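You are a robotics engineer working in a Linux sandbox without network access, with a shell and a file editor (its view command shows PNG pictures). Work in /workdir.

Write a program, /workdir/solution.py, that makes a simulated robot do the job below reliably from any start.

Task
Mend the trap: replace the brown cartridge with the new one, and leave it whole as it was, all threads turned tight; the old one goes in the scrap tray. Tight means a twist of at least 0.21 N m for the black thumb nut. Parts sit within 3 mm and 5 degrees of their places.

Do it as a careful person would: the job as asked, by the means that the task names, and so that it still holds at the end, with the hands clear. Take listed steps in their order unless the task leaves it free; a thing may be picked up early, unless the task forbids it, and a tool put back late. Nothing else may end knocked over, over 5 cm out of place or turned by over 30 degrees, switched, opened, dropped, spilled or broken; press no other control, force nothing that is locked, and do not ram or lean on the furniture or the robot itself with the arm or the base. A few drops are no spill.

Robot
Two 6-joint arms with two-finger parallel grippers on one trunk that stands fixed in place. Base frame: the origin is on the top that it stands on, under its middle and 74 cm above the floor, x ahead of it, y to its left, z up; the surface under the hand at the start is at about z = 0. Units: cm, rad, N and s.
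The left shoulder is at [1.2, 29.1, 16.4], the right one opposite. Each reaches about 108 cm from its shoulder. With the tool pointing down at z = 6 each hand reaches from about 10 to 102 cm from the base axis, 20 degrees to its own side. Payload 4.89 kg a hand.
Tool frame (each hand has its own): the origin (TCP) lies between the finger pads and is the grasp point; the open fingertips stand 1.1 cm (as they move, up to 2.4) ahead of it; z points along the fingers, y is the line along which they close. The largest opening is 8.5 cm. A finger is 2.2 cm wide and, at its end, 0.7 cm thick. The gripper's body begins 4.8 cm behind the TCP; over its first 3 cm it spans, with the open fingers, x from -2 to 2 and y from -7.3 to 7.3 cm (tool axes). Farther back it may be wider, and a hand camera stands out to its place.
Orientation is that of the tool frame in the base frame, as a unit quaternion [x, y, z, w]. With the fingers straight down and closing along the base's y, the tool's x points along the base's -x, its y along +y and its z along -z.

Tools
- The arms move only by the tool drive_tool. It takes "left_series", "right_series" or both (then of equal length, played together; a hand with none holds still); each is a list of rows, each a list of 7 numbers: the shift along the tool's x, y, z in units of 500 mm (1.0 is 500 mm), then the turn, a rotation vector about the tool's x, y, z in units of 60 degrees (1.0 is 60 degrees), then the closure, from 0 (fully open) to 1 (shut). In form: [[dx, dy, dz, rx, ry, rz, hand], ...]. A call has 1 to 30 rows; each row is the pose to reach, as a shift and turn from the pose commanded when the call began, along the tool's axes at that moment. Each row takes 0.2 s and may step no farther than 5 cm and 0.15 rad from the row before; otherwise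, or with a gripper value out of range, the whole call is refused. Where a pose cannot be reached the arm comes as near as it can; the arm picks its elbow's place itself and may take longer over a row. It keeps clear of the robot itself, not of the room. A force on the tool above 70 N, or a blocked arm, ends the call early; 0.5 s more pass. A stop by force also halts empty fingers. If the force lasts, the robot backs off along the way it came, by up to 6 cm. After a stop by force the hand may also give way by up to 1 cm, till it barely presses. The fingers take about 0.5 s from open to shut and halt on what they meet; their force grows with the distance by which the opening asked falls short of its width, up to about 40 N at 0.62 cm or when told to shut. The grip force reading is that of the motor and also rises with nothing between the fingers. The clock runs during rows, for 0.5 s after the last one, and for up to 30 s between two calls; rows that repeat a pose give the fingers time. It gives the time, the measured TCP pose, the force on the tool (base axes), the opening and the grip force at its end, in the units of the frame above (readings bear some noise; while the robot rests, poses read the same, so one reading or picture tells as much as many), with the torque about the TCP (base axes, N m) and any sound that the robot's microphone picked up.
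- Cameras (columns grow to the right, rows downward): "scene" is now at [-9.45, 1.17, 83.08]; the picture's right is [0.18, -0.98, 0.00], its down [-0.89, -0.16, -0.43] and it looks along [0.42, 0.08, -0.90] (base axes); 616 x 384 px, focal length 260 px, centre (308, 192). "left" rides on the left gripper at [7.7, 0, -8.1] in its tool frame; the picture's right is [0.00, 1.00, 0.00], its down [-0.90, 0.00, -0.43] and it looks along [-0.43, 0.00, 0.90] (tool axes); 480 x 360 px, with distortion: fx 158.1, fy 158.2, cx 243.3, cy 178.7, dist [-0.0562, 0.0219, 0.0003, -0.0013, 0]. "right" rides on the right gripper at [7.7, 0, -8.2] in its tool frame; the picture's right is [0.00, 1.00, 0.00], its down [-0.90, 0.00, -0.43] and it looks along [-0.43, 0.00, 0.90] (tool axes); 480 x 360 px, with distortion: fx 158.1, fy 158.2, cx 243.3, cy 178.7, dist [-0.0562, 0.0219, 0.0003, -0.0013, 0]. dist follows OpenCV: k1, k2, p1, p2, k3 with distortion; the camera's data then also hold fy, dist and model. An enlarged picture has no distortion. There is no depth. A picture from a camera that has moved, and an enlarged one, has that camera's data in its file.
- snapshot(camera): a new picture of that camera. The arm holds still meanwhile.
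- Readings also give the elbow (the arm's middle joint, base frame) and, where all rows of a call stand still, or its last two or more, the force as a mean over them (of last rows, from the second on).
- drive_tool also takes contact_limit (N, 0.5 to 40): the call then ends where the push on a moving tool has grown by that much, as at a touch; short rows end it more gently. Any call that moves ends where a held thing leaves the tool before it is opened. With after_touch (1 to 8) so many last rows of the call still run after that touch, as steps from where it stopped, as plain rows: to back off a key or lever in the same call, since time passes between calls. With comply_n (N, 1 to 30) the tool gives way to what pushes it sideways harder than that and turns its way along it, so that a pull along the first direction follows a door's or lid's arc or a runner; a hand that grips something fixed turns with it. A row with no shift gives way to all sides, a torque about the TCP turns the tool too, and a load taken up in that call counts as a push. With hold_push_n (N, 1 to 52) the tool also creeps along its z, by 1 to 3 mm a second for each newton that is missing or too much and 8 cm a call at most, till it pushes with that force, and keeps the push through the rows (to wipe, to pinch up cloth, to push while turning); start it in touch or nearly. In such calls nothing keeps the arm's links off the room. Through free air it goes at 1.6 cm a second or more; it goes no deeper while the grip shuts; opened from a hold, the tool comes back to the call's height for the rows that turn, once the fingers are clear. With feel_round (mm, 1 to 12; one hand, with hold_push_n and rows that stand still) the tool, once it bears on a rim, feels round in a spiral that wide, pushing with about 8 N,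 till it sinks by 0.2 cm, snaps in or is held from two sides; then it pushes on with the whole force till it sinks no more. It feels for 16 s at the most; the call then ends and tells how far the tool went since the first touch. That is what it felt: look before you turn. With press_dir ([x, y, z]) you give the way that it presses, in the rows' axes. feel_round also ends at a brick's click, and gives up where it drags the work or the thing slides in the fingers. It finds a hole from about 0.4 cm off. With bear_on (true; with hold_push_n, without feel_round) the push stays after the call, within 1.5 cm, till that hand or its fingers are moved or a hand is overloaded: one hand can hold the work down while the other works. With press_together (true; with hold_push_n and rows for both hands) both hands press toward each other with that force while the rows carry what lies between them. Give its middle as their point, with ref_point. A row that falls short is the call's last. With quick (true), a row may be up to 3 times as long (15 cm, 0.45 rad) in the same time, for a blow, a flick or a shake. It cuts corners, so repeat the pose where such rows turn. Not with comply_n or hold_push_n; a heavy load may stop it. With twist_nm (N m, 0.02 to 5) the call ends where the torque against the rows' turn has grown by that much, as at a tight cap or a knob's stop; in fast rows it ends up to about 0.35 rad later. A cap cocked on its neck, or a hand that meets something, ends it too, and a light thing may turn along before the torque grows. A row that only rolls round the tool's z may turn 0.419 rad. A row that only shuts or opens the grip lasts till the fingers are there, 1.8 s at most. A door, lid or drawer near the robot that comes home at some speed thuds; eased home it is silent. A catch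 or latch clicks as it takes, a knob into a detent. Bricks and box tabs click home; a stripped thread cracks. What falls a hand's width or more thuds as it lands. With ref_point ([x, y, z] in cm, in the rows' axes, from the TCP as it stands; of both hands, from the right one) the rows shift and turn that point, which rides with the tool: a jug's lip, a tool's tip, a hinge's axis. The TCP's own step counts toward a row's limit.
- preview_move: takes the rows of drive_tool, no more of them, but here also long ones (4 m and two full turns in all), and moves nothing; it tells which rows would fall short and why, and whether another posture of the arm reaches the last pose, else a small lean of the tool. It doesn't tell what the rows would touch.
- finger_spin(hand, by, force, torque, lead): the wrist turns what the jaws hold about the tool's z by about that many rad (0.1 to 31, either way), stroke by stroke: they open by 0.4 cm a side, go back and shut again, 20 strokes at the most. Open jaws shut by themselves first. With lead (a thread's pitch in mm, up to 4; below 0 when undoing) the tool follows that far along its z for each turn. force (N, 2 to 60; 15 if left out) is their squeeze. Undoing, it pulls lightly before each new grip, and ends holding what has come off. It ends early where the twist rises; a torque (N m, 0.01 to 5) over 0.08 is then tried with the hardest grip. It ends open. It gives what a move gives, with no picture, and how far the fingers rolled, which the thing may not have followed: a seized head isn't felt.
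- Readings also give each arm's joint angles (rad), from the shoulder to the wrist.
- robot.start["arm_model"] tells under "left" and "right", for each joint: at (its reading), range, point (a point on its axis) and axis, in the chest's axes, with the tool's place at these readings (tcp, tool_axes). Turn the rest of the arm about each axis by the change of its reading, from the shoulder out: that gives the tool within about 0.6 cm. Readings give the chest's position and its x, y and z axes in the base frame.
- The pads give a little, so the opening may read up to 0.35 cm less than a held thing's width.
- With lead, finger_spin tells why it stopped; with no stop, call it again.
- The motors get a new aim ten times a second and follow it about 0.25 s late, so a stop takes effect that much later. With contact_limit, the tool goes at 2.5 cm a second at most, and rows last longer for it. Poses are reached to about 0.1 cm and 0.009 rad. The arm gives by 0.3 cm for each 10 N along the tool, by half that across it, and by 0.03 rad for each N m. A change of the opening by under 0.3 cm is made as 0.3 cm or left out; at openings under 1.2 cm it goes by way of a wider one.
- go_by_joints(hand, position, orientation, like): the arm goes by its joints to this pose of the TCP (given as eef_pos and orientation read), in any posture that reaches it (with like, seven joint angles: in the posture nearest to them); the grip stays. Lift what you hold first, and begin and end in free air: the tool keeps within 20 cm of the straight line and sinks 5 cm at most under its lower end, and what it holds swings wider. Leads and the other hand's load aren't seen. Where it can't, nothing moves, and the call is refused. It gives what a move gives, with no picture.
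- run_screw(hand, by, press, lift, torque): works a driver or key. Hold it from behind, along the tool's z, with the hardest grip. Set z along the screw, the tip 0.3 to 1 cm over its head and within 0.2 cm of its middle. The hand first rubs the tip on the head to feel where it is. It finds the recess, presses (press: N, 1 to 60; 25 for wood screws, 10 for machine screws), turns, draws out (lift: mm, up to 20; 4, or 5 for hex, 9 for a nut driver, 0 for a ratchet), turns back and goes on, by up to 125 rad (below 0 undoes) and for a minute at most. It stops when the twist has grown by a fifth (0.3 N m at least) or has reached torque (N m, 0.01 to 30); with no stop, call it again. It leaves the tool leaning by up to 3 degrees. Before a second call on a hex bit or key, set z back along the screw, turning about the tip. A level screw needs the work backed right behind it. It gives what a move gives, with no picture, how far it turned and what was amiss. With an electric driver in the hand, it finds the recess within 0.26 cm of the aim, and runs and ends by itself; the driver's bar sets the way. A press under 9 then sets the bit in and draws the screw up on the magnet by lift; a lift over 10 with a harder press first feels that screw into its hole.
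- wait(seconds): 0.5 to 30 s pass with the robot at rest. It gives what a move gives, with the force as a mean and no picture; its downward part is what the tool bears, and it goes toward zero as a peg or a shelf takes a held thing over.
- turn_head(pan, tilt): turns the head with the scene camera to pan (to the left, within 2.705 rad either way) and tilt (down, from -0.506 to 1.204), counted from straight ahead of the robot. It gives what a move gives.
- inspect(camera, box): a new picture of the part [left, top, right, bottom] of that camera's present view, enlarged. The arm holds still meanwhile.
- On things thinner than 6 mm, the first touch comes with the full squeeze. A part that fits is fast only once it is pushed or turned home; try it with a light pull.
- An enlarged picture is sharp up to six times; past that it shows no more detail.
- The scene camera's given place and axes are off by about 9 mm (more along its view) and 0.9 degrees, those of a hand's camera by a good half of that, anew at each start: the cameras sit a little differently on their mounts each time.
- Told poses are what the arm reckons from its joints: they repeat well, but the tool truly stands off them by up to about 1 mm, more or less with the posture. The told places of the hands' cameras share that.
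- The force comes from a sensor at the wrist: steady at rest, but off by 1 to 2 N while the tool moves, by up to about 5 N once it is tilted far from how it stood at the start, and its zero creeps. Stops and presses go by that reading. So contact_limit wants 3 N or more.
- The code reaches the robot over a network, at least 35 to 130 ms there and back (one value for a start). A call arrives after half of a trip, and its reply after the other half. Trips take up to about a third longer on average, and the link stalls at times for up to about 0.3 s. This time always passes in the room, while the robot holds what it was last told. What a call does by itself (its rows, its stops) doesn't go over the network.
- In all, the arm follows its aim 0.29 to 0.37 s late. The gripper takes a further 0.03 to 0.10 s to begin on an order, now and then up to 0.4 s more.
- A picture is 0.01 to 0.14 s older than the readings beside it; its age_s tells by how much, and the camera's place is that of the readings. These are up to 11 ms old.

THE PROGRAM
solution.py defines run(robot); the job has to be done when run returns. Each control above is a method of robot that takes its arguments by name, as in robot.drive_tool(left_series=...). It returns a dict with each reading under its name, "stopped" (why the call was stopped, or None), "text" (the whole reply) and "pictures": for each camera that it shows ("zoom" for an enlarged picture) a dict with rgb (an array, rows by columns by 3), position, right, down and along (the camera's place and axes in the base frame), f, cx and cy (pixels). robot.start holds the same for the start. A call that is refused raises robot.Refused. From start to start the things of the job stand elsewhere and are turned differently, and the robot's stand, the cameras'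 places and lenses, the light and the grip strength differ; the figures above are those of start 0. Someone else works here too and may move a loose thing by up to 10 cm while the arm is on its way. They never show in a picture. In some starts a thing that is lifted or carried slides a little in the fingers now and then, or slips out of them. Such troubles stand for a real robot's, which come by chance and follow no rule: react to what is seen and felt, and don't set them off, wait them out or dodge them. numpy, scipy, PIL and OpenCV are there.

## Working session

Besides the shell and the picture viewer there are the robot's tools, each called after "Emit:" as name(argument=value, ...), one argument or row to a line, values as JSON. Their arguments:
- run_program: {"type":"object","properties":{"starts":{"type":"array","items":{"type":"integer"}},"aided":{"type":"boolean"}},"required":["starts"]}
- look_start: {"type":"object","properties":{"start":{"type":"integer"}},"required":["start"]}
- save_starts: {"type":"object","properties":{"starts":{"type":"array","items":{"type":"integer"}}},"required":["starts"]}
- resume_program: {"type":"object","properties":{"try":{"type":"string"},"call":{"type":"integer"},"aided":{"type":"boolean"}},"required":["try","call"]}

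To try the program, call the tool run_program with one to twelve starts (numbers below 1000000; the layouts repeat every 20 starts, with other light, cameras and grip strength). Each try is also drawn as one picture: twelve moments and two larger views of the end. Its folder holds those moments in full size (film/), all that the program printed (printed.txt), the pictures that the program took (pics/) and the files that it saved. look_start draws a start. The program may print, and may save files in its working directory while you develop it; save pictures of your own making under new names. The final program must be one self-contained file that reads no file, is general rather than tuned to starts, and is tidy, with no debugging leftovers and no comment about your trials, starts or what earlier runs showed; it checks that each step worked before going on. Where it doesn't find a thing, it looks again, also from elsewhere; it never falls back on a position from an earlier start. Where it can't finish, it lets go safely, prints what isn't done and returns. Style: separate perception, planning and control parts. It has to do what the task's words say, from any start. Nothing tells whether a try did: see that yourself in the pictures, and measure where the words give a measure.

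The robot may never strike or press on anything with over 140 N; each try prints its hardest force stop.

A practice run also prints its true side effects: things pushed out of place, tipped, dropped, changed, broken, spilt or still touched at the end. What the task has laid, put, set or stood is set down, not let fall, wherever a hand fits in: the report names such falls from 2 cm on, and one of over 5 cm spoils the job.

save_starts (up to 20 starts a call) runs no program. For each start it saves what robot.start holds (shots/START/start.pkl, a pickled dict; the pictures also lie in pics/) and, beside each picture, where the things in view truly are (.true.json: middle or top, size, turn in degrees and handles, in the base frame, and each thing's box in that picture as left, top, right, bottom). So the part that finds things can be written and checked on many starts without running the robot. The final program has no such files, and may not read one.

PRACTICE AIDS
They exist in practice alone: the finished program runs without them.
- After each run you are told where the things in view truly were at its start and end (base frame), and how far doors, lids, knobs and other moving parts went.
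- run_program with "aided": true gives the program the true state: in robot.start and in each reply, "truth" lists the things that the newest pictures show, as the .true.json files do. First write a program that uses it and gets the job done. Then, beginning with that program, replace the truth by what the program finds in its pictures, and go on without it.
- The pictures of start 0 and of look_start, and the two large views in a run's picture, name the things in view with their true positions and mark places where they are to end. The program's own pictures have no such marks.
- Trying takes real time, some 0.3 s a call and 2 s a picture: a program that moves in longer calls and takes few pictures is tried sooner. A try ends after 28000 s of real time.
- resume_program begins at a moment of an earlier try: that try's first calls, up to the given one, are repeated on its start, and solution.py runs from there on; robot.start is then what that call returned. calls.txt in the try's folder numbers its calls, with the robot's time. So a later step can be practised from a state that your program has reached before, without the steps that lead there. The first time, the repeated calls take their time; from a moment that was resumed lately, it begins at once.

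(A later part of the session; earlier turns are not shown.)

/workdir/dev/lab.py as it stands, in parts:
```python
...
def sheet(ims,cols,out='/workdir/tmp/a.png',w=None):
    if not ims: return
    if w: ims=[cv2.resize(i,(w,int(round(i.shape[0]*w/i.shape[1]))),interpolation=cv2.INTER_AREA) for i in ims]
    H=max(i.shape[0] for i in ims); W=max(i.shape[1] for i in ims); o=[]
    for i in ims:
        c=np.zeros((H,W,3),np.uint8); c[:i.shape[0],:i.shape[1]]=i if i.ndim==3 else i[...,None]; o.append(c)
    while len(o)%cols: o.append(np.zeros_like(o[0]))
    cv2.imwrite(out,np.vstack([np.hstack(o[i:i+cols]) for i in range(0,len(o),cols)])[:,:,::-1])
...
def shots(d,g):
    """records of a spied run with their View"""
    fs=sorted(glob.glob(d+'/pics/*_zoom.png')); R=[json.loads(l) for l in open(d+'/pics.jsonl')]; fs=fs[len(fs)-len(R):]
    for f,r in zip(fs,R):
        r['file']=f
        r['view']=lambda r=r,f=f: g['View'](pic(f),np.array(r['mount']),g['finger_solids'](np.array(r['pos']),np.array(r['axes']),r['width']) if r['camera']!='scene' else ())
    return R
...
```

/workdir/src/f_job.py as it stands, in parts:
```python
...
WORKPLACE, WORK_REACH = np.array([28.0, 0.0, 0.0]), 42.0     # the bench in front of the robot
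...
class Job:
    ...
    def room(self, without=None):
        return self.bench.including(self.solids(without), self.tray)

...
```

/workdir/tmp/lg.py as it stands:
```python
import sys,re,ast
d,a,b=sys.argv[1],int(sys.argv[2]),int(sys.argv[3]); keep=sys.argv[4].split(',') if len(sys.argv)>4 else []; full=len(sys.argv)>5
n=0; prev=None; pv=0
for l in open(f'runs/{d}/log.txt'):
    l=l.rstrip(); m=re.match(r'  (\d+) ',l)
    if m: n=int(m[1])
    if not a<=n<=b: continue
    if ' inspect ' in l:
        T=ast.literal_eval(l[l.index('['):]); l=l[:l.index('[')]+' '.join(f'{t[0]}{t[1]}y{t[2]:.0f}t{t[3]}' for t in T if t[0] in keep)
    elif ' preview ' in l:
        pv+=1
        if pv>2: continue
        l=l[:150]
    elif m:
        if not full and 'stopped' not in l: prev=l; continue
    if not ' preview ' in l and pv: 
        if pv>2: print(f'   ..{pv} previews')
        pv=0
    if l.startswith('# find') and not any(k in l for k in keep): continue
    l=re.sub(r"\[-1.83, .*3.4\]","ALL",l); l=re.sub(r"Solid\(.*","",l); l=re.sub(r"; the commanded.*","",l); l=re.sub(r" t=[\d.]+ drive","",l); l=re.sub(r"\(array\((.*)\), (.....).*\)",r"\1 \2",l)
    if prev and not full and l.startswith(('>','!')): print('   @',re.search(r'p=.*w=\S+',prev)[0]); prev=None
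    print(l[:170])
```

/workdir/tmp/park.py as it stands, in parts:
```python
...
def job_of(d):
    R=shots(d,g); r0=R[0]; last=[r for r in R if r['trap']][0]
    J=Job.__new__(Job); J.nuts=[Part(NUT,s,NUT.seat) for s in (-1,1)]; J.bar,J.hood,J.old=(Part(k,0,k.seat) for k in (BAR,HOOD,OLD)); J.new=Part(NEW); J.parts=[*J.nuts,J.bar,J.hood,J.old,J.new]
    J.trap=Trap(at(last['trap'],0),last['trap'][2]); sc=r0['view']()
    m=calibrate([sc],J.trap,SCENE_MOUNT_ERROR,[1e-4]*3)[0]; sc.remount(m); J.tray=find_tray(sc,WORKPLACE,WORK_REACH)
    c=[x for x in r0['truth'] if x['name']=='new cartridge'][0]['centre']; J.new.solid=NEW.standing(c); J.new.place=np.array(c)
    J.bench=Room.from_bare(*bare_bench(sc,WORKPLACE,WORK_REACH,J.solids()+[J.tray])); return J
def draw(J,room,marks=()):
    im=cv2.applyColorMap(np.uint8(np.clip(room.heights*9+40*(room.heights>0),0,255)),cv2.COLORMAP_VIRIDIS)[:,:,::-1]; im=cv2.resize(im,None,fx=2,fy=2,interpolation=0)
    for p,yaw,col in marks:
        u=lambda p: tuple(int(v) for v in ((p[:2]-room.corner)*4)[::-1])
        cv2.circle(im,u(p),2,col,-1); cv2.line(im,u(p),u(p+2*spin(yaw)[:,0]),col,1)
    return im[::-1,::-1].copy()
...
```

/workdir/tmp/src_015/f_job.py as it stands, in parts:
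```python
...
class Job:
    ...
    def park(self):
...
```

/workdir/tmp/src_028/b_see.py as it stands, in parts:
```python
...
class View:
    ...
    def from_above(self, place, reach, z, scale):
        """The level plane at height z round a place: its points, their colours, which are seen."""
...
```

```bash
cd /workdir; for s in 63 64 65; do echo == $s; grep -n "LEFT\|PLANT\|SETBACK\|RESULT\|plan_shift\|> shift" runs/030_start$s/log.txt | cut -c1-210 | head -32; done
```

```text
== 63
1:  1 t=1.1 LEFT 2  p=[54.05, 14.98, 34.03] w=8.51 F=[-0.2, -0.1, -0.3] 
2:  2 t=3.1 LEFT 7  p=[49.95, 36.06, 44.03] w=8.51 F=[-0.7, -0.1, -0.3] 
616:PLANT clamp bar left [ 7.5 13.4  0. ]
617:> shift <<run_path>.Hand object at 0x7f2bd2863890> clamp bar [17.3, 8.0, 2.8] -0.00 w4.1 r0 [8.2, 13.45, 2.77]
618:  556 t=385.3 LEFT 3  p=[49.98, 36.03, 44.01] w=4.06 F=[-0.2, -0.2, -0.2] 
619:  557 t=386.4 LEFT 2  p=[49.98, 36.03, 44.01] w=4.06 F=[-0.2, -0.3, -0.2] 
620:  558 t=389.7 LEFT 13  p=[28.43, -4.96, 33.97] w=4.06 F=[-0.1, 0.9, 0.0] 
621:  559 t=391.4 LEFT 5  p=[28.51, -4.99, 26.03] w=4.06 F=[0.7, 1.9, 0.7] 
622:  560 t=393.2 LEFT 6  p=[17.26, 8.0, 25.96] w=4.06 F=[-0.4, 1.6, 1.0] 
623:  561 t=399.9 LEFT 30 {'contact_limit': 5} p=[17.33, 7.96, 11.19] w=4.06 F=[0.1, 1.3, 0.9] 
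624:  562 t=403.0 LEFT 12 {'contact_limit': 5} p=[17.33, 7.99, 5.23] w=4.06 F=[0.1, 2.0, 1.2] 
625:  563 t=405.9 LEFT 11 {'contact_limit': 5} p=[17.33, 7.96, 2.73] w=4.06 F=[-0.4, 1.8, 0.5] 
626:  564 t=407.6 LEFT 3  p=[17.34, 7.96, 2.74] w=2.4 F=[0.0, 1.7, 0.5] 
627:  565 t=410.5 LEFT 11  p=[17.27, 8.01, 25.99] w=2.4 F=[-0.2, 1.8, 0.1] 
628:  566 t=412.4 LEFT 4  p=[13.92, 8.84, 25.69] w=2.4 F=[-0.4, 2.1, 0.2] ['the left forearm leant on something, up to 119 N', 'hardest press of base, trunk or arm so far: 65 N', 'stops so far: 1', 'stopped in 
629:! SETBACK the arm did not get where it should (stopped in row 3 (left hand): the arm was blocked (forearm on something outside); the commanded pose is now the measured one)
630:  567 t=419.1 LEFT 30 {'contact_limit': 4.0} p=[13.9, 8.83, 10.98] w=2.4 F=[-0.1, 2.1, 0.2] ['hardest press of base, trunk or arm so far: 65 N', 'stops so far: 1']
631:  568 t=422.6 LEFT 14 {'contact_limit': 4.0} p=[13.87, 8.79, 4.09] w=2.4 F=[0.3, 2.2, 0.6] ['hardest press of base, trunk or arm so far: 65 N', 'stops so far: 1']
632:  569 t=424.7 LEFT 11 {'contact_limit': 4.0} p=[13.91, 8.83, 2.76] w=2.4 F=[0.1, 1.1, 1.7] ['hardest press of base, trunk or arm so far: 65 N', 'stops so far: 1', "stopped in row 7 (left hand): the force on
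633:  570 t=426.2 LEFT 3  p=[13.91, 8.83, 2.75] w=4.06 F=[0.1, 1.4, 1.4] ['hardest press of base, trunk or arm so far: 65 N', 'stops so far: 1']
634:  571 t=429.0 LEFT 11  p=[13.81, 8.77, 26.01] w=4.06 F=[-0.1, 1.8, 0.6] ['hardest press of base, trunk or arm so far: 65 N', 'stops so far: 1']
635:  572 t=431.1 LEFT 7  p=[28.44, -5.11, 26.0] w=4.06 F=[0.0, 1.9, 0.2] ['hardest press of base, trunk or arm so far: 65 N', 'stops so far: 1']
636:  573 t=432.8 LEFT 5  p=[28.42, -5.06, 34.04] w=4.06 F=[-0.3, 0.3, -0.4] ['hardest press of base, trunk or arm so far: 65 N', 'stops so far: 1']
637:  574 t=436.1 LEFT 13  p=[49.87, 35.89, 44.2] w=4.06 F=[-1.1, -0.3, 0.0] ['hardest press of base, trunk or arm so far: 65 N', 'stops so far: 1']
638:  575 t=437.1 LEFT 2  p=[50.01, 35.98, 43.95] w=4.06 F=[-0.6, -0.1, 0.3] ['hardest press of base, trunk or arm so far: 65 N', 'stops so far: 1']
760:PLANT clamp bar left [10.7 17.7  0. ]
761:> shift <<run_path>.Hand object at 0x7f2bd2863890> clamp bar [17.3, 8.0, 2.8] -0.00 w4.1 r0 [11.38, 17.66, 2.77]
762:  694 t=454.0 LEFT 3  p=[50.01, 35.97, 43.94] w=4.06 F=[-0.6, -0.2, 0.1] ['hardest press of base, trunk or arm so far: 65 N', 'stops so far: 1']
763:  695 t=455.1 LEFT 2  p=[50.01, 35.98, 43.95] w=4.06 F=[-0.7, -0.1, 0.1] ['hardest press of base, trunk or arm so far: 65 N', 'stops so far: 1']
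764:  696 t=458.3 LEFT 13  p=[28.59, -5.11, 33.91] w=4.06 F=[0.4, 0.6, -0.2] ['hardest press of base, trunk or arm so far: 65 N', 'stops so far: 1']
765:  697 t=460.0 LEFT 5  p=[28.65, -5.1, 25.99] w=4.06 F=[-0.4, 2.4, 0.8] ['hardest press of base, trunk or arm so far: 65 N', 'stops so far: 1']
766:  698 t=461.9 LEFT 6  p=[17.37, 7.91, 25.99] w=4.06 F=[0.4, 1.8, 0.5] ['hardest press of base, trunk or arm so far: 65 N', 'stops so far: 1']
== 64
1:  1 t=1.1 LEFT 2  p=[53.94, 15.39, 34.03] w=8.53 F=[-0.6, 0.0, 0.3] 
2:  2 t=3.2 LEFT 7  p=[49.97, 36.01, 43.99] w=8.53 F=[-0.1, 0.0, -0.1] 
312:PLANT thumb nut left [17.  21.1  0. ]
313:> shift <<run_path>.Hand object at 0x7f5c167ca710> thumb nut [39.3, 6.0, 2.8] 0.00 w4.6 r0 [17.76, 21.09, 2.77]
314:  260 t=356.6 LEFT 3  p=[49.99, 35.98, 43.98] w=4.64 F=[-0.2, -0.2, -0.3] 
315:  261 t=357.7 LEFT 2  p=[49.99, 35.99, 43.98] w=4.64 F=[-0.2, -0.1, -0.4] 
316:  262 t=361.0 LEFT 13  p=[28.43, -5.02, 33.96] w=4.64 F=[0.1, 0.8, 0.3] 
317:  263 t=362.7 LEFT 5  p=[28.5, -5.05, 26.06] w=4.64 F=[-1.2, 0.7, 1.2] 
318:  264 t=364.4 LEFT 5  p=[39.23, 5.99, 25.98] w=4.64 F=[-1.6, 0.6, 1.3] 
319:  265 t=371.1 LEFT 30 {'contact_limit': 5} p=[39.25, 5.97, 11.16] w=4.64 F=[-1.1, 0.6, 1.5] 
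320:  266 t=374.2 LEFT 12 {'contact_limit': 5} p=[39.27, 5.97, 5.24] w=4.64 F=[-1.1, 0.6, 1.3] 
321:  267 t=377.1 LEFT 11 {'contact_limit': 5} p=[39.27, 5.94, 2.76] w=4.64 F=[-1.3, 0.8, 1.6] 
322:  268 t=378.6 LEFT 3  p=[39.27, 5.94, 2.76] w=3.0 F=[-1.1, 0.6, 1.8] 
323:  269 t=381.5 LEFT 11  p=[39.22, 5.98, 25.99] w=3.0 F=[-1.2, 0.6, 1.1] 
324:  270 t=383.8 LEFT 8  p=[17.71, 21.03, 25.96] w=3.0 F=[-1.1, 0.5, 0.6] 
325:  271 t=387.0 LEFT 30 {'contact_limit': 4.0} p=[17.7, 21.03, 19.26] w=0.0 F=[-1.2, 0.5, 1.2] ['heard: thud', 'stopped in row 14 (left hand): the held thing left the tool; the commanded pose is now the measu
326:! SETBACK the part slipped out of the fingers
381:PLANT thumb nut left [11.8 17.9  0. ]
382:> shift <<run_path>.Hand object at 0x7f5c167ca710> thumb nut [38.9, 5.4, 2.8] -1.05 w4.6 r0 [12.2, 17.32, 2.77]
383:  325 t=399.2 LEFT 3  p=[17.69, 21.04, 19.26] w=4.6 F=[-1.2, 0.9, 1.3] 
384:  326 t=400.8 LEFT 5  p=[18.12, 21.14, 27.03] w=4.6 F=[-0.8, 0.9, 0.8] ['the left forearm leant on something, up to 254 N', 'hardest press of base, trunk or arm so far: 247 N', 'stops so far: 1', 'stopped i
385:! SETBACK the arm did not get where it should (stopped in row 4 (left hand): the arm was blocked (forearm on something outside); the commanded pose is now the measured one)
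386:  327 t=402.1 LEFT 3  p=[18.17, 21.18, 27.04] w=4.6 F=[-0.5, 0.9, 0.8] ['the left forearm leant on something, up to 54 N', 'hardest press of base, trunk or arm so far: 247 N', 'stops so far: 1']
469:PLANT thumb nut left [ 9.8 17.4  0. ]
470:> shift <<run_path>.Hand object at 0x7f5c167ca710> thumb nut [39.3, 6.0, 2.8] 0.00 w4.6 r0 [10.48, 17.38, 2.77]
471:  408 t=418.6 LEFT 3  p=[18.16, 21.19, 27.03] w=4.6 F=[-0.4, 0.7, 0.9] ['the left forearm leant on something, up to 11 N', 'hardest press of base, trunk or arm so far: 247 N', 'stops so far: 1']
472:  409 t=420.0 LEFT 3  p=[18.16, 21.19, 27.03] w=4.6 F=[-0.4, 0.8, 0.8] ['the left forearm leant on something, up to 11 N', 'hardest press of base, trunk or arm so far: 247 N', 'stops so far: 1']
528:PLANT thumb nut left [11.2 18.2  0. ]
529:> shift <<run_path>.Hand object at 0x7f5c167ca710> thumb nut [38.4, 5.3, 2.8] -1.83 w4.6 r0 [11.02, 17.5, 2.77]
530:  464 t=431.3 LEFT 3  p=[18.16, 21.19, 27.03] w=4.6 F=[-0.3, 0.6, 0.7] ['the left forearm leant on something, up to 12 N', 'hardest press of base, trunk or arm so far: 247 N', 'stops so far: 1']
531:  465 t=432.7 LEFT 3  p=[18.16, 21.19, 27.03] w=4.6 F=[-0.4, 0.8, 0.5] ['the left forearm leant on something, up to 12 N', 'hardest press of base, trunk or arm so far: 247 N', 'stops so far: 1']
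594:PLANT thumb nut left [15.  18.6  0. ]
== 65
1:  1 t=1.1 LEFT 2  p=[57.72, 16.17, 34.0] w=8.51 F=[-0.3, 0.4, -0.1] 
2:  2 t=3.2 LEFT 7  p=[50.03, 35.96, 44.0] w=8.51 F=[0.4, -0.2, 0.2] 
263:PLANT new cartridge left [ 7.  13.1  0. ]
264:> shift <<run_path>.Hand object at 0x7f682f3da710> new cartridge [7.4, -11.3, 5.2] 0.00 w5.7 r0 [7.73, 13.09, 5.22]
265:  210 t=338.3 LEFT 3  p=[50.02, 35.97, 44.0] w=5.74 F=[0.7, -0.3, 1.0] 
266:  211 t=339.4 LEFT 2  p=[50.02, 35.97, 44.0] w=5.74 F=[0.8, -0.3, 0.7] 
267:  212 t=342.7 LEFT 13  p=[28.6, -5.01, 34.04] w=5.74 F=[0.1, -0.4, 0.7] 
268:  213 t=344.4 LEFT 5  p=[28.64, -5.0, 26.08] w=5.74 F=[0.8, 0.2, 1.6] 
269:  214 t=346.4 LEFT 7  p=[7.42, -11.37, 26.09] w=5.74 F=[0.7, 0.0, 1.2] 
270:  215 t=353.1 LEFT 30 {'contact_limit': 5} p=[7.42, -11.35, 11.19] w=5.74 F=[0.7, 0.1, 1.7] 
271:  216 t=355.2 LEFT 7 {'contact_limit': 5} p=[7.44, -11.36, 7.72] w=5.74 F=[0.1, 0.0, 1.6] 
272:  217 t=358.1 LEFT 11 {'contact_limit': 5} p=[7.45, -11.38, 5.26] w=5.74 F=[0.4, 0.1, 1.5] 
273:  218 t=359.5 LEFT 3  p=[7.46, -11.38, 5.27] w=3.96 F=[0.5, 0.0, 1.2] 
274:  219 t=362.2 LEFT 10  p=[7.47, -11.32, 26.05] w=3.96 F=[-0.1, 0.4, 0.7] 
275:  220 t=364.7 LEFT 8  p=[7.74, 1.84, 25.85] w=3.96 F=[0.4, 0.1, 1.3] ['the left forearm leant on something, up to 73 N', 'hardest press of base, trunk or arm so far: 34 N', 'stops so far: 1', 'stopped in ro
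276:! SETBACK the arm did not get where it should (stopped in row 6 (left hand): the arm was blocked (forearm on something outside); the commanded pose is now the measured one)
277:  221 t=371.4 LEFT 30 {'contact_limit': 4.0} p=[7.73, 1.84, 10.93] w=3.96 F=[0.2, 0.0, 1.0] ['hardest press of base, trunk or arm so far: 34 N', 'stops so far: 1']
278:  222 t=373.9 LEFT 9 {'contact_limit': 4.0} p=[7.69, 1.85, 6.51] w=3.96 F=[-0.2, 0.6, 1.5] ['hardest press of base, trunk or arm so far: 34 N', 'stops so far: 1']
279:  223 t=375.9 LEFT 11 {'contact_limit': 4.0} p=[7.74, 1.81, 5.27] w=3.96 F=[0.6, 0.2, 2.2] ['hardest press of base, trunk or arm so far: 34 N', 'stops so far: 1', "stopped in row 7 (left hand): the force on
280:  224 t=377.3 LEFT 3  p=[7.73, 1.82, 5.27] w=5.74 F=[0.2, 0.1, 1.3] ['hardest press of base, trunk or arm so far: 34 N', 'stops so far: 1']
281:  225 t=380.0 LEFT 10  p=[7.69, 1.85, 25.98] w=5.74 F=[0.1, -0.1, 1.0] ['hardest press of base, trunk or arm so far: 34 N', 'stops so far: 1']
282:  226 t=382.1 LEFT 7  p=[28.53, -4.89, 26.04] w=5.74 F=[0.6, 0.6, 1.3] ['hardest press of base, trunk or arm so far: 34 N', 'stops so far: 1']
283:  227 t=383.8 LEFT 5  p=[28.48, -4.9, 34.06] w=5.74 F=[0.6, 0.0, 0.7] ['hardest press of base, trunk or arm so far: 34 N', 'stops so far: 1']
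284:  228 t=387.0 LEFT 13  p=[49.91, 36.06, 44.07] w=5.74 F=[0.9, -0.4, 0.5] ['hardest press of base, trunk or arm so far: 34 N', 'stops so far: 1']
345:PLANT new cartridge left [ 2.4 14.8  0. ]
346:> shift <<run_path>.Hand object at 0x7f682f3da710> new cartridge [7.3, -11.6, 5.2] -0.52 w5.7 r0 [3.0, 14.4, 5.22]
347:  288 t=395.2 LEFT 3  p=[49.9, 36.04, 44.07] w=5.74 F=[0.9, -0.2, 0.4] ['hardest press of base, trunk or arm so far: 34 N', 'stops so far: 1']
348:  289 t=396.2 LEFT 2  p=[49.9, 36.04, 44.07] w=5.74 F=[0.6, -0.6, 0.5] ['hardest press of base, trunk or arm so far: 34 N', 'stops so far: 1']
349:  290 t=399.5 LEFT 13  p=[28.44, -4.96, 34.03] w=5.74 F=[0.4, -0.3, 0.2] ['hardest press of base, trunk or arm so far: 34 N', 'stops so far: 1']
350:  291 t=401.2 LEFT 5  p=[28.51, -4.98, 26.08] w=5.74 F=[0.0, 0.3, 1.8] ['hardest press of base, trunk or arm so far: 34 N', 'stops so far: 1']
351:  292 t=403.3 LEFT 7  p=[7.21, -11.57, 26.05] w=5.74 F=[0.1, 0.1, 1.8] ['hardest press of base, trunk or arm so far: 34 N', 'stops so far: 1']
352:  293 t=410.0 LEFT 30 {'contact_limit': 5} p=[7.24, -11.62, 11.22] w=5.74 F=[-0.4, -0.3, 2.1] ['hardest press of base, trunk or arm so far: 34 N', 'stops so far: 1']
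```

View /workdir/runs/030_start64/film.png

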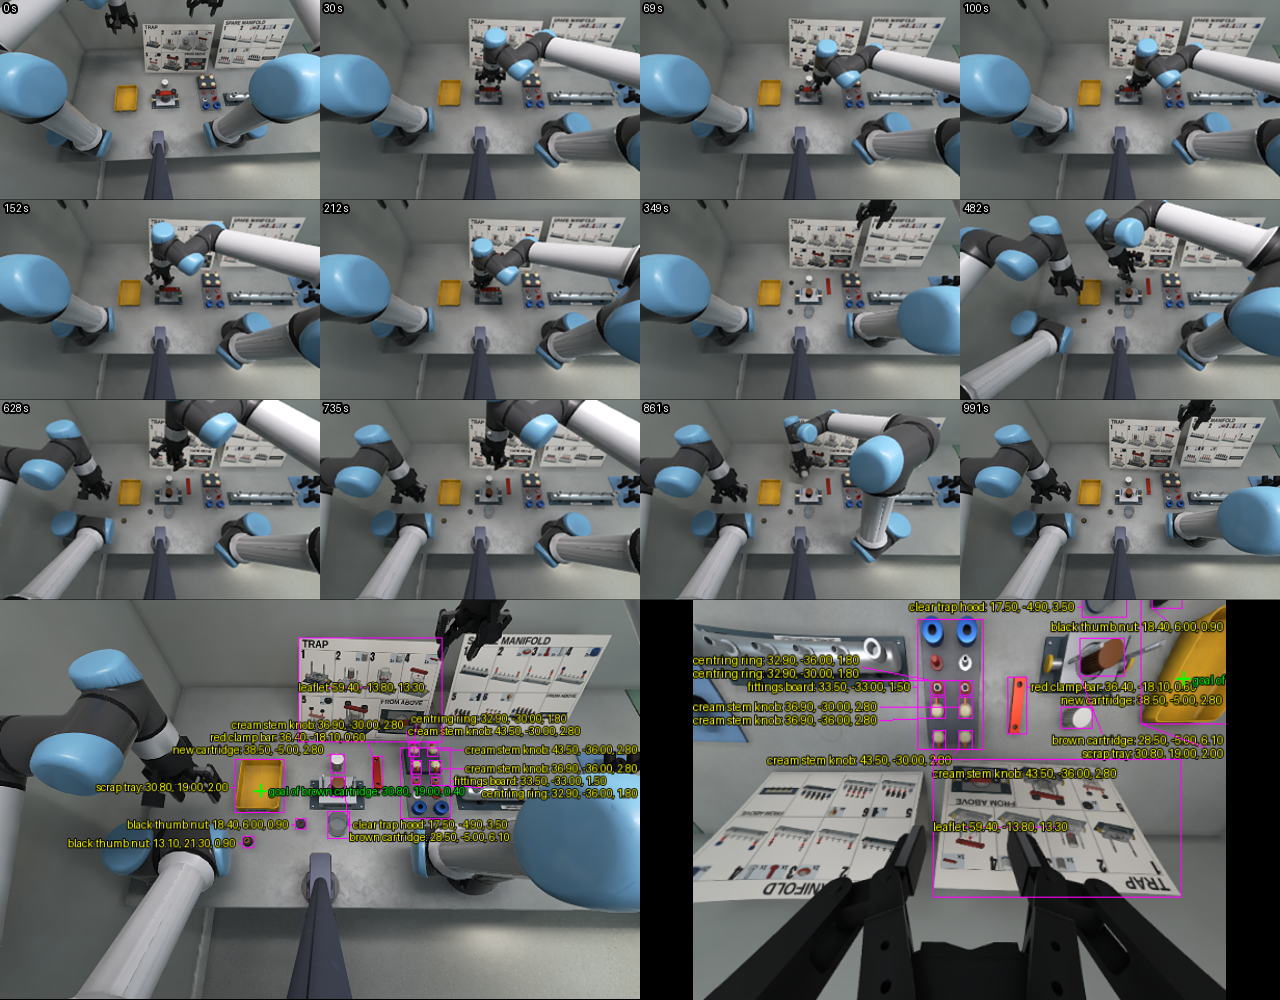

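```bash
cd /workdir; python3 tmp/lg.py 030_start65 294 470 new,cartridge | grep -v "LEFT" | cut -c1-170 | head -70; cat > tmp/room.py <<'E'
exec(open('tmp/park.py').read().split("if __name__")[0])
ims=[]
for d in sys.argv[1:]:
    J=job_of(d); room=J.room(); im=draw(J,room,[(np.array(p),0,(255,0,0)) for p in ([0,0.],[1.2,29.1],[1.2,-29.1],[10,0.])]); ims.append(im)
    sc=shots(d,g)[0]['view'](); p,c,seen=sc.from_above(WORKPLACE,WORK_REACH,0.0,4); ims.append(np.uint8(np.clip(c,0,255))[::-1,::-1])
sheet(ims,4)
E
python3 tmp/room.py runs/030_start65 runs/030_start69 runs/030_start71 runs/030_start67
```

```text
   @ p=[49.92, 36.06, 44.03] w=5.77
> take_upright new cartridge
> fetch new cartridge
  302 preview right hand would fall short: row 8, 9, 10, 16, 17, 18, 19 (row 8: the arm would meet the robot's body; short by 1.8 cm and 0.0 rad; no c
  303 preview right hand would fall short: row 8, 9, 10, 16, 17, 18, 19 (row 8: the arm would meet the robot's body; short by 1.8 cm and 0.0 rad; no c
   ..14 previews
= choose new cartridge  -> [3.8, 5.9, 5.0] 1.31 w4.7 r1
  321 inspect right new[6.8, 1.8, 2.8]y131t0
   @ p=[3.83, 5.87, 21.01] j7=0.03 w=4.66
> refresh
# find new cartridge 58 0.09 [5.69, 6.43, 2.0] z[1.0, 0.0, 0.0] err 4.76 tilt 0 0.1s
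# find new cartridge 2417 0.15 [6.68, 2.26, 2.0] z[1.0, -0.07, 0.0] err 0.48 tilt 0 0.5s
# find new cartridge 58 0.09 [5.69, 6.43, 2.0] z[1.0, 0.0, 0.0] err 4.76 tilt 0 0.1s
# find new cartridge 2417 0.15 [6.68, 2.26, 2.0] z[1.0, -0.07, 0.0] err 0.48 tilt 0 0.5s
  324 inspect right new[6.8, 1.8, 2.8]y131t0
# find new cartridge 58 0.01 [2.95, 4.54, 2.75] z[0.0, 0.0, 1.0] err 4.73 tilt 0 0.1s
   @ p=[3.86, 5.87, 11.52] j7=0.03 w=4.66
! SETBACK the hand cannot get at the new cartridge
> recover
   @ p=[3.85, 5.87, 20.97] j7=0.03 w=4.66
> take_upright new cartridge
> search new cartridge
  331 inspect right new[6.8, 1.8, 2.8]y131t0
# find new cartridge 58 0.09 [2.59, 5.55, 2.0] z[-1.0, -0.08, 0.0] err 5.64 tilt 0 0.1s
# find new cartridge 6416 0.11 [14.27, 2.24, 2.0] z[0.01, 1.0, 0.0] err 7.48 tilt 0 0.8s
  335 inspect right new[6.8, 1.8, 2.8]y131t0
# find new cartridge 58 0.04 [4.79, 5.43, 2.0] z[-0.61, 0.79, 0.0] err 4.15 tilt 0 0.1s
# find new cartridge 6416 0.14 [8.0, 2.2, 2.0] z[-1.0, 0.03, 0.0] err 1.27 tilt 0 0.8s
  340 inspect scene new[6.8, 1.8, 2.8]y131t0
# find new cartridge 75 0.01 [27.63, 1.48, 6.65] z[0.0, 0.0, 1.0] err 20.83 tilt 0 0.1s
# find new cartridge 37217 0.19 [4.53, 4.67, 2.75] z[0.0, 0.0, 1.0] err 3.66 tilt 0 3.7s
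  345 inspect right new[6.8, 1.8, 2.8]y131t0
# find new cartridge 75 0.06 [34.61, -19.85, 2.75] z[0.0, 0.0, 1.0] err 35.24 tilt 0 0.1s
# find new cartridge 9760 0.13 [31.46, -8.05, 5.9] z[0.02, -1.0, 0.0] err 26.55 tilt 0 1.1s
  349 inspect right new[6.8, 1.8, 2.8]y131t0
# find new cartridge 75 0.14 [35.64, 9.83, 2.0] z[0.02, 1.0, 0.0] err 29.93 tilt 0 0.1s
# find new cartridge 11880 0.14 [35.64, 9.82, 2.0] z[0.01, 1.0, 0.0] err 29.94 tilt 0 1.3s
  353 inspect right new[6.8, 1.8, 2.8]y131t0
# find new cartridge 75 0.03 [19.37, -19.9, 2.0] z[0.97, -0.24, 0.0] err 25.08 tilt 0 0.1s
# find new cartridge 9142 0.11 [24.1, -23.93, 2.0] z[-0.01, -1.0, 0.0] err 31.00 tilt 0 1.0s
  357 inspect right new[6.8, 1.8, 2.8]y131t0
# find new cartridge 75 0.0  0.1s
# find new cartridge 11694 0.14 [25.56, -1.96, 5.9] z[-0.01, 1.0, 0.0] err 19.13 tilt 0 1.3s
  360 inspect right new[6.8, 1.8, 2.8]y131t0
# find new cartridge 75 0.03 [35.95, -18.85, 2.0] z[-0.98, 0.17, 0.0] err 35.72 tilt 0 0.1s
# find new cartridge 9760 0.11 [41.7, -23.8, 2.0] z[-1.0, 0.0, 0.0] err 43.28 tilt 0 1.2s
  364 inspect right new[6.8, 1.8, 2.8]y131t0
# find new cartridge 75 0.08 [37.1, 10.14, 2.0] z[1.0, -0.01, 0.0] err 31.43 tilt 0 0.1s
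# find new cartridge 11880 0.14 [41.86, 23.59, 2.0] z[-1.0, -0.1, 0.0] err 41.27 tilt 0 1.4s
  368 inspect right new[6.8, 1.8, 2.8]y131t0
# find new cartridge 75 0.04 [17.65, -18.92, 2.0] z[-0.95, 0.3, 0.0] err 23.39 tilt 0 0.1s
# find new cartridge 9142 0.13 [25.52, -8.0, 5.9] z[-0.0, -1.0, 0.0] err 21.13 tilt 0 1.1s
  372 inspect right new[6.8, 1.8, 2.8]y131t0
# find new cartridge 75 0.0  0.1s
# find new cartridge 11694 0.16 [7.22, 2.68, 2.0] z[0.27, -0.96, 0.0] err 0.97 tilt 0 1.2s
   @ p=[18.42, 9.04, 25.95] j7=-1.20 w=4.66
> feel_for new cartridge
  378 11 {'contact_limit': 5} p=[28.51, -5.01, 11.17] j7=-0.87 w=0.0 F=[0.2, 0.9, 1.2] Tz=-0.01 ['hardest press of base, trunk or arm so far: 34 N', 'stops so far: 1', "s
= height_at [28.55, -4.98, 0.0] 8.8 -> 8.77
   @ p=[28.5, -5.01, 12.66] j7=-0.87 w=0.0
> lay_aside new cartridge
  382 inspect right new[6.8, 1.8, 2.8]y131t0
   @ p=[28.45, -4.96, 20.99] j7=-0.85 w=0.0
> refresh
= parking_spot new cartridge -> [38.54508123,  3.02229609,  5.        ] -1.57
> lift_off new cartridge
   @ p=[28.46, -5.05, 17.66] j7=-0.86 w=8.51
> pick new cartridge  [28.55, -4.98, 8.27]
   @ p=[28.55, -4.96, 11.27] j7=-0.86 w=4.0
> set_down [38.55, 3.02, 5.0] -1.57Traceback (most recent call last):
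  File "/workdir/tmp/room.py", line 4, in <module>
    J=job_of(d); room=J.room(); im=draw(J,room,[(np.array(p),0,(255,0,0)) for p in ([0,0.],[1.2,29.1],[1.2,-29.1],[10,0.])]); ims.append(im)
                                   ~~~~^^^^^^^^^^^^^^^^^^^^^^^^^^^^^^^^^^^^^^^^^^^^^^^^^^^^^^^^^^^^^^^^^^^^^^^^^^^^^^^^^^^^^
  File "<string>", line 15, in draw
ValueError: operands could not be broadcast together with shapes (2,) (3,) 
```

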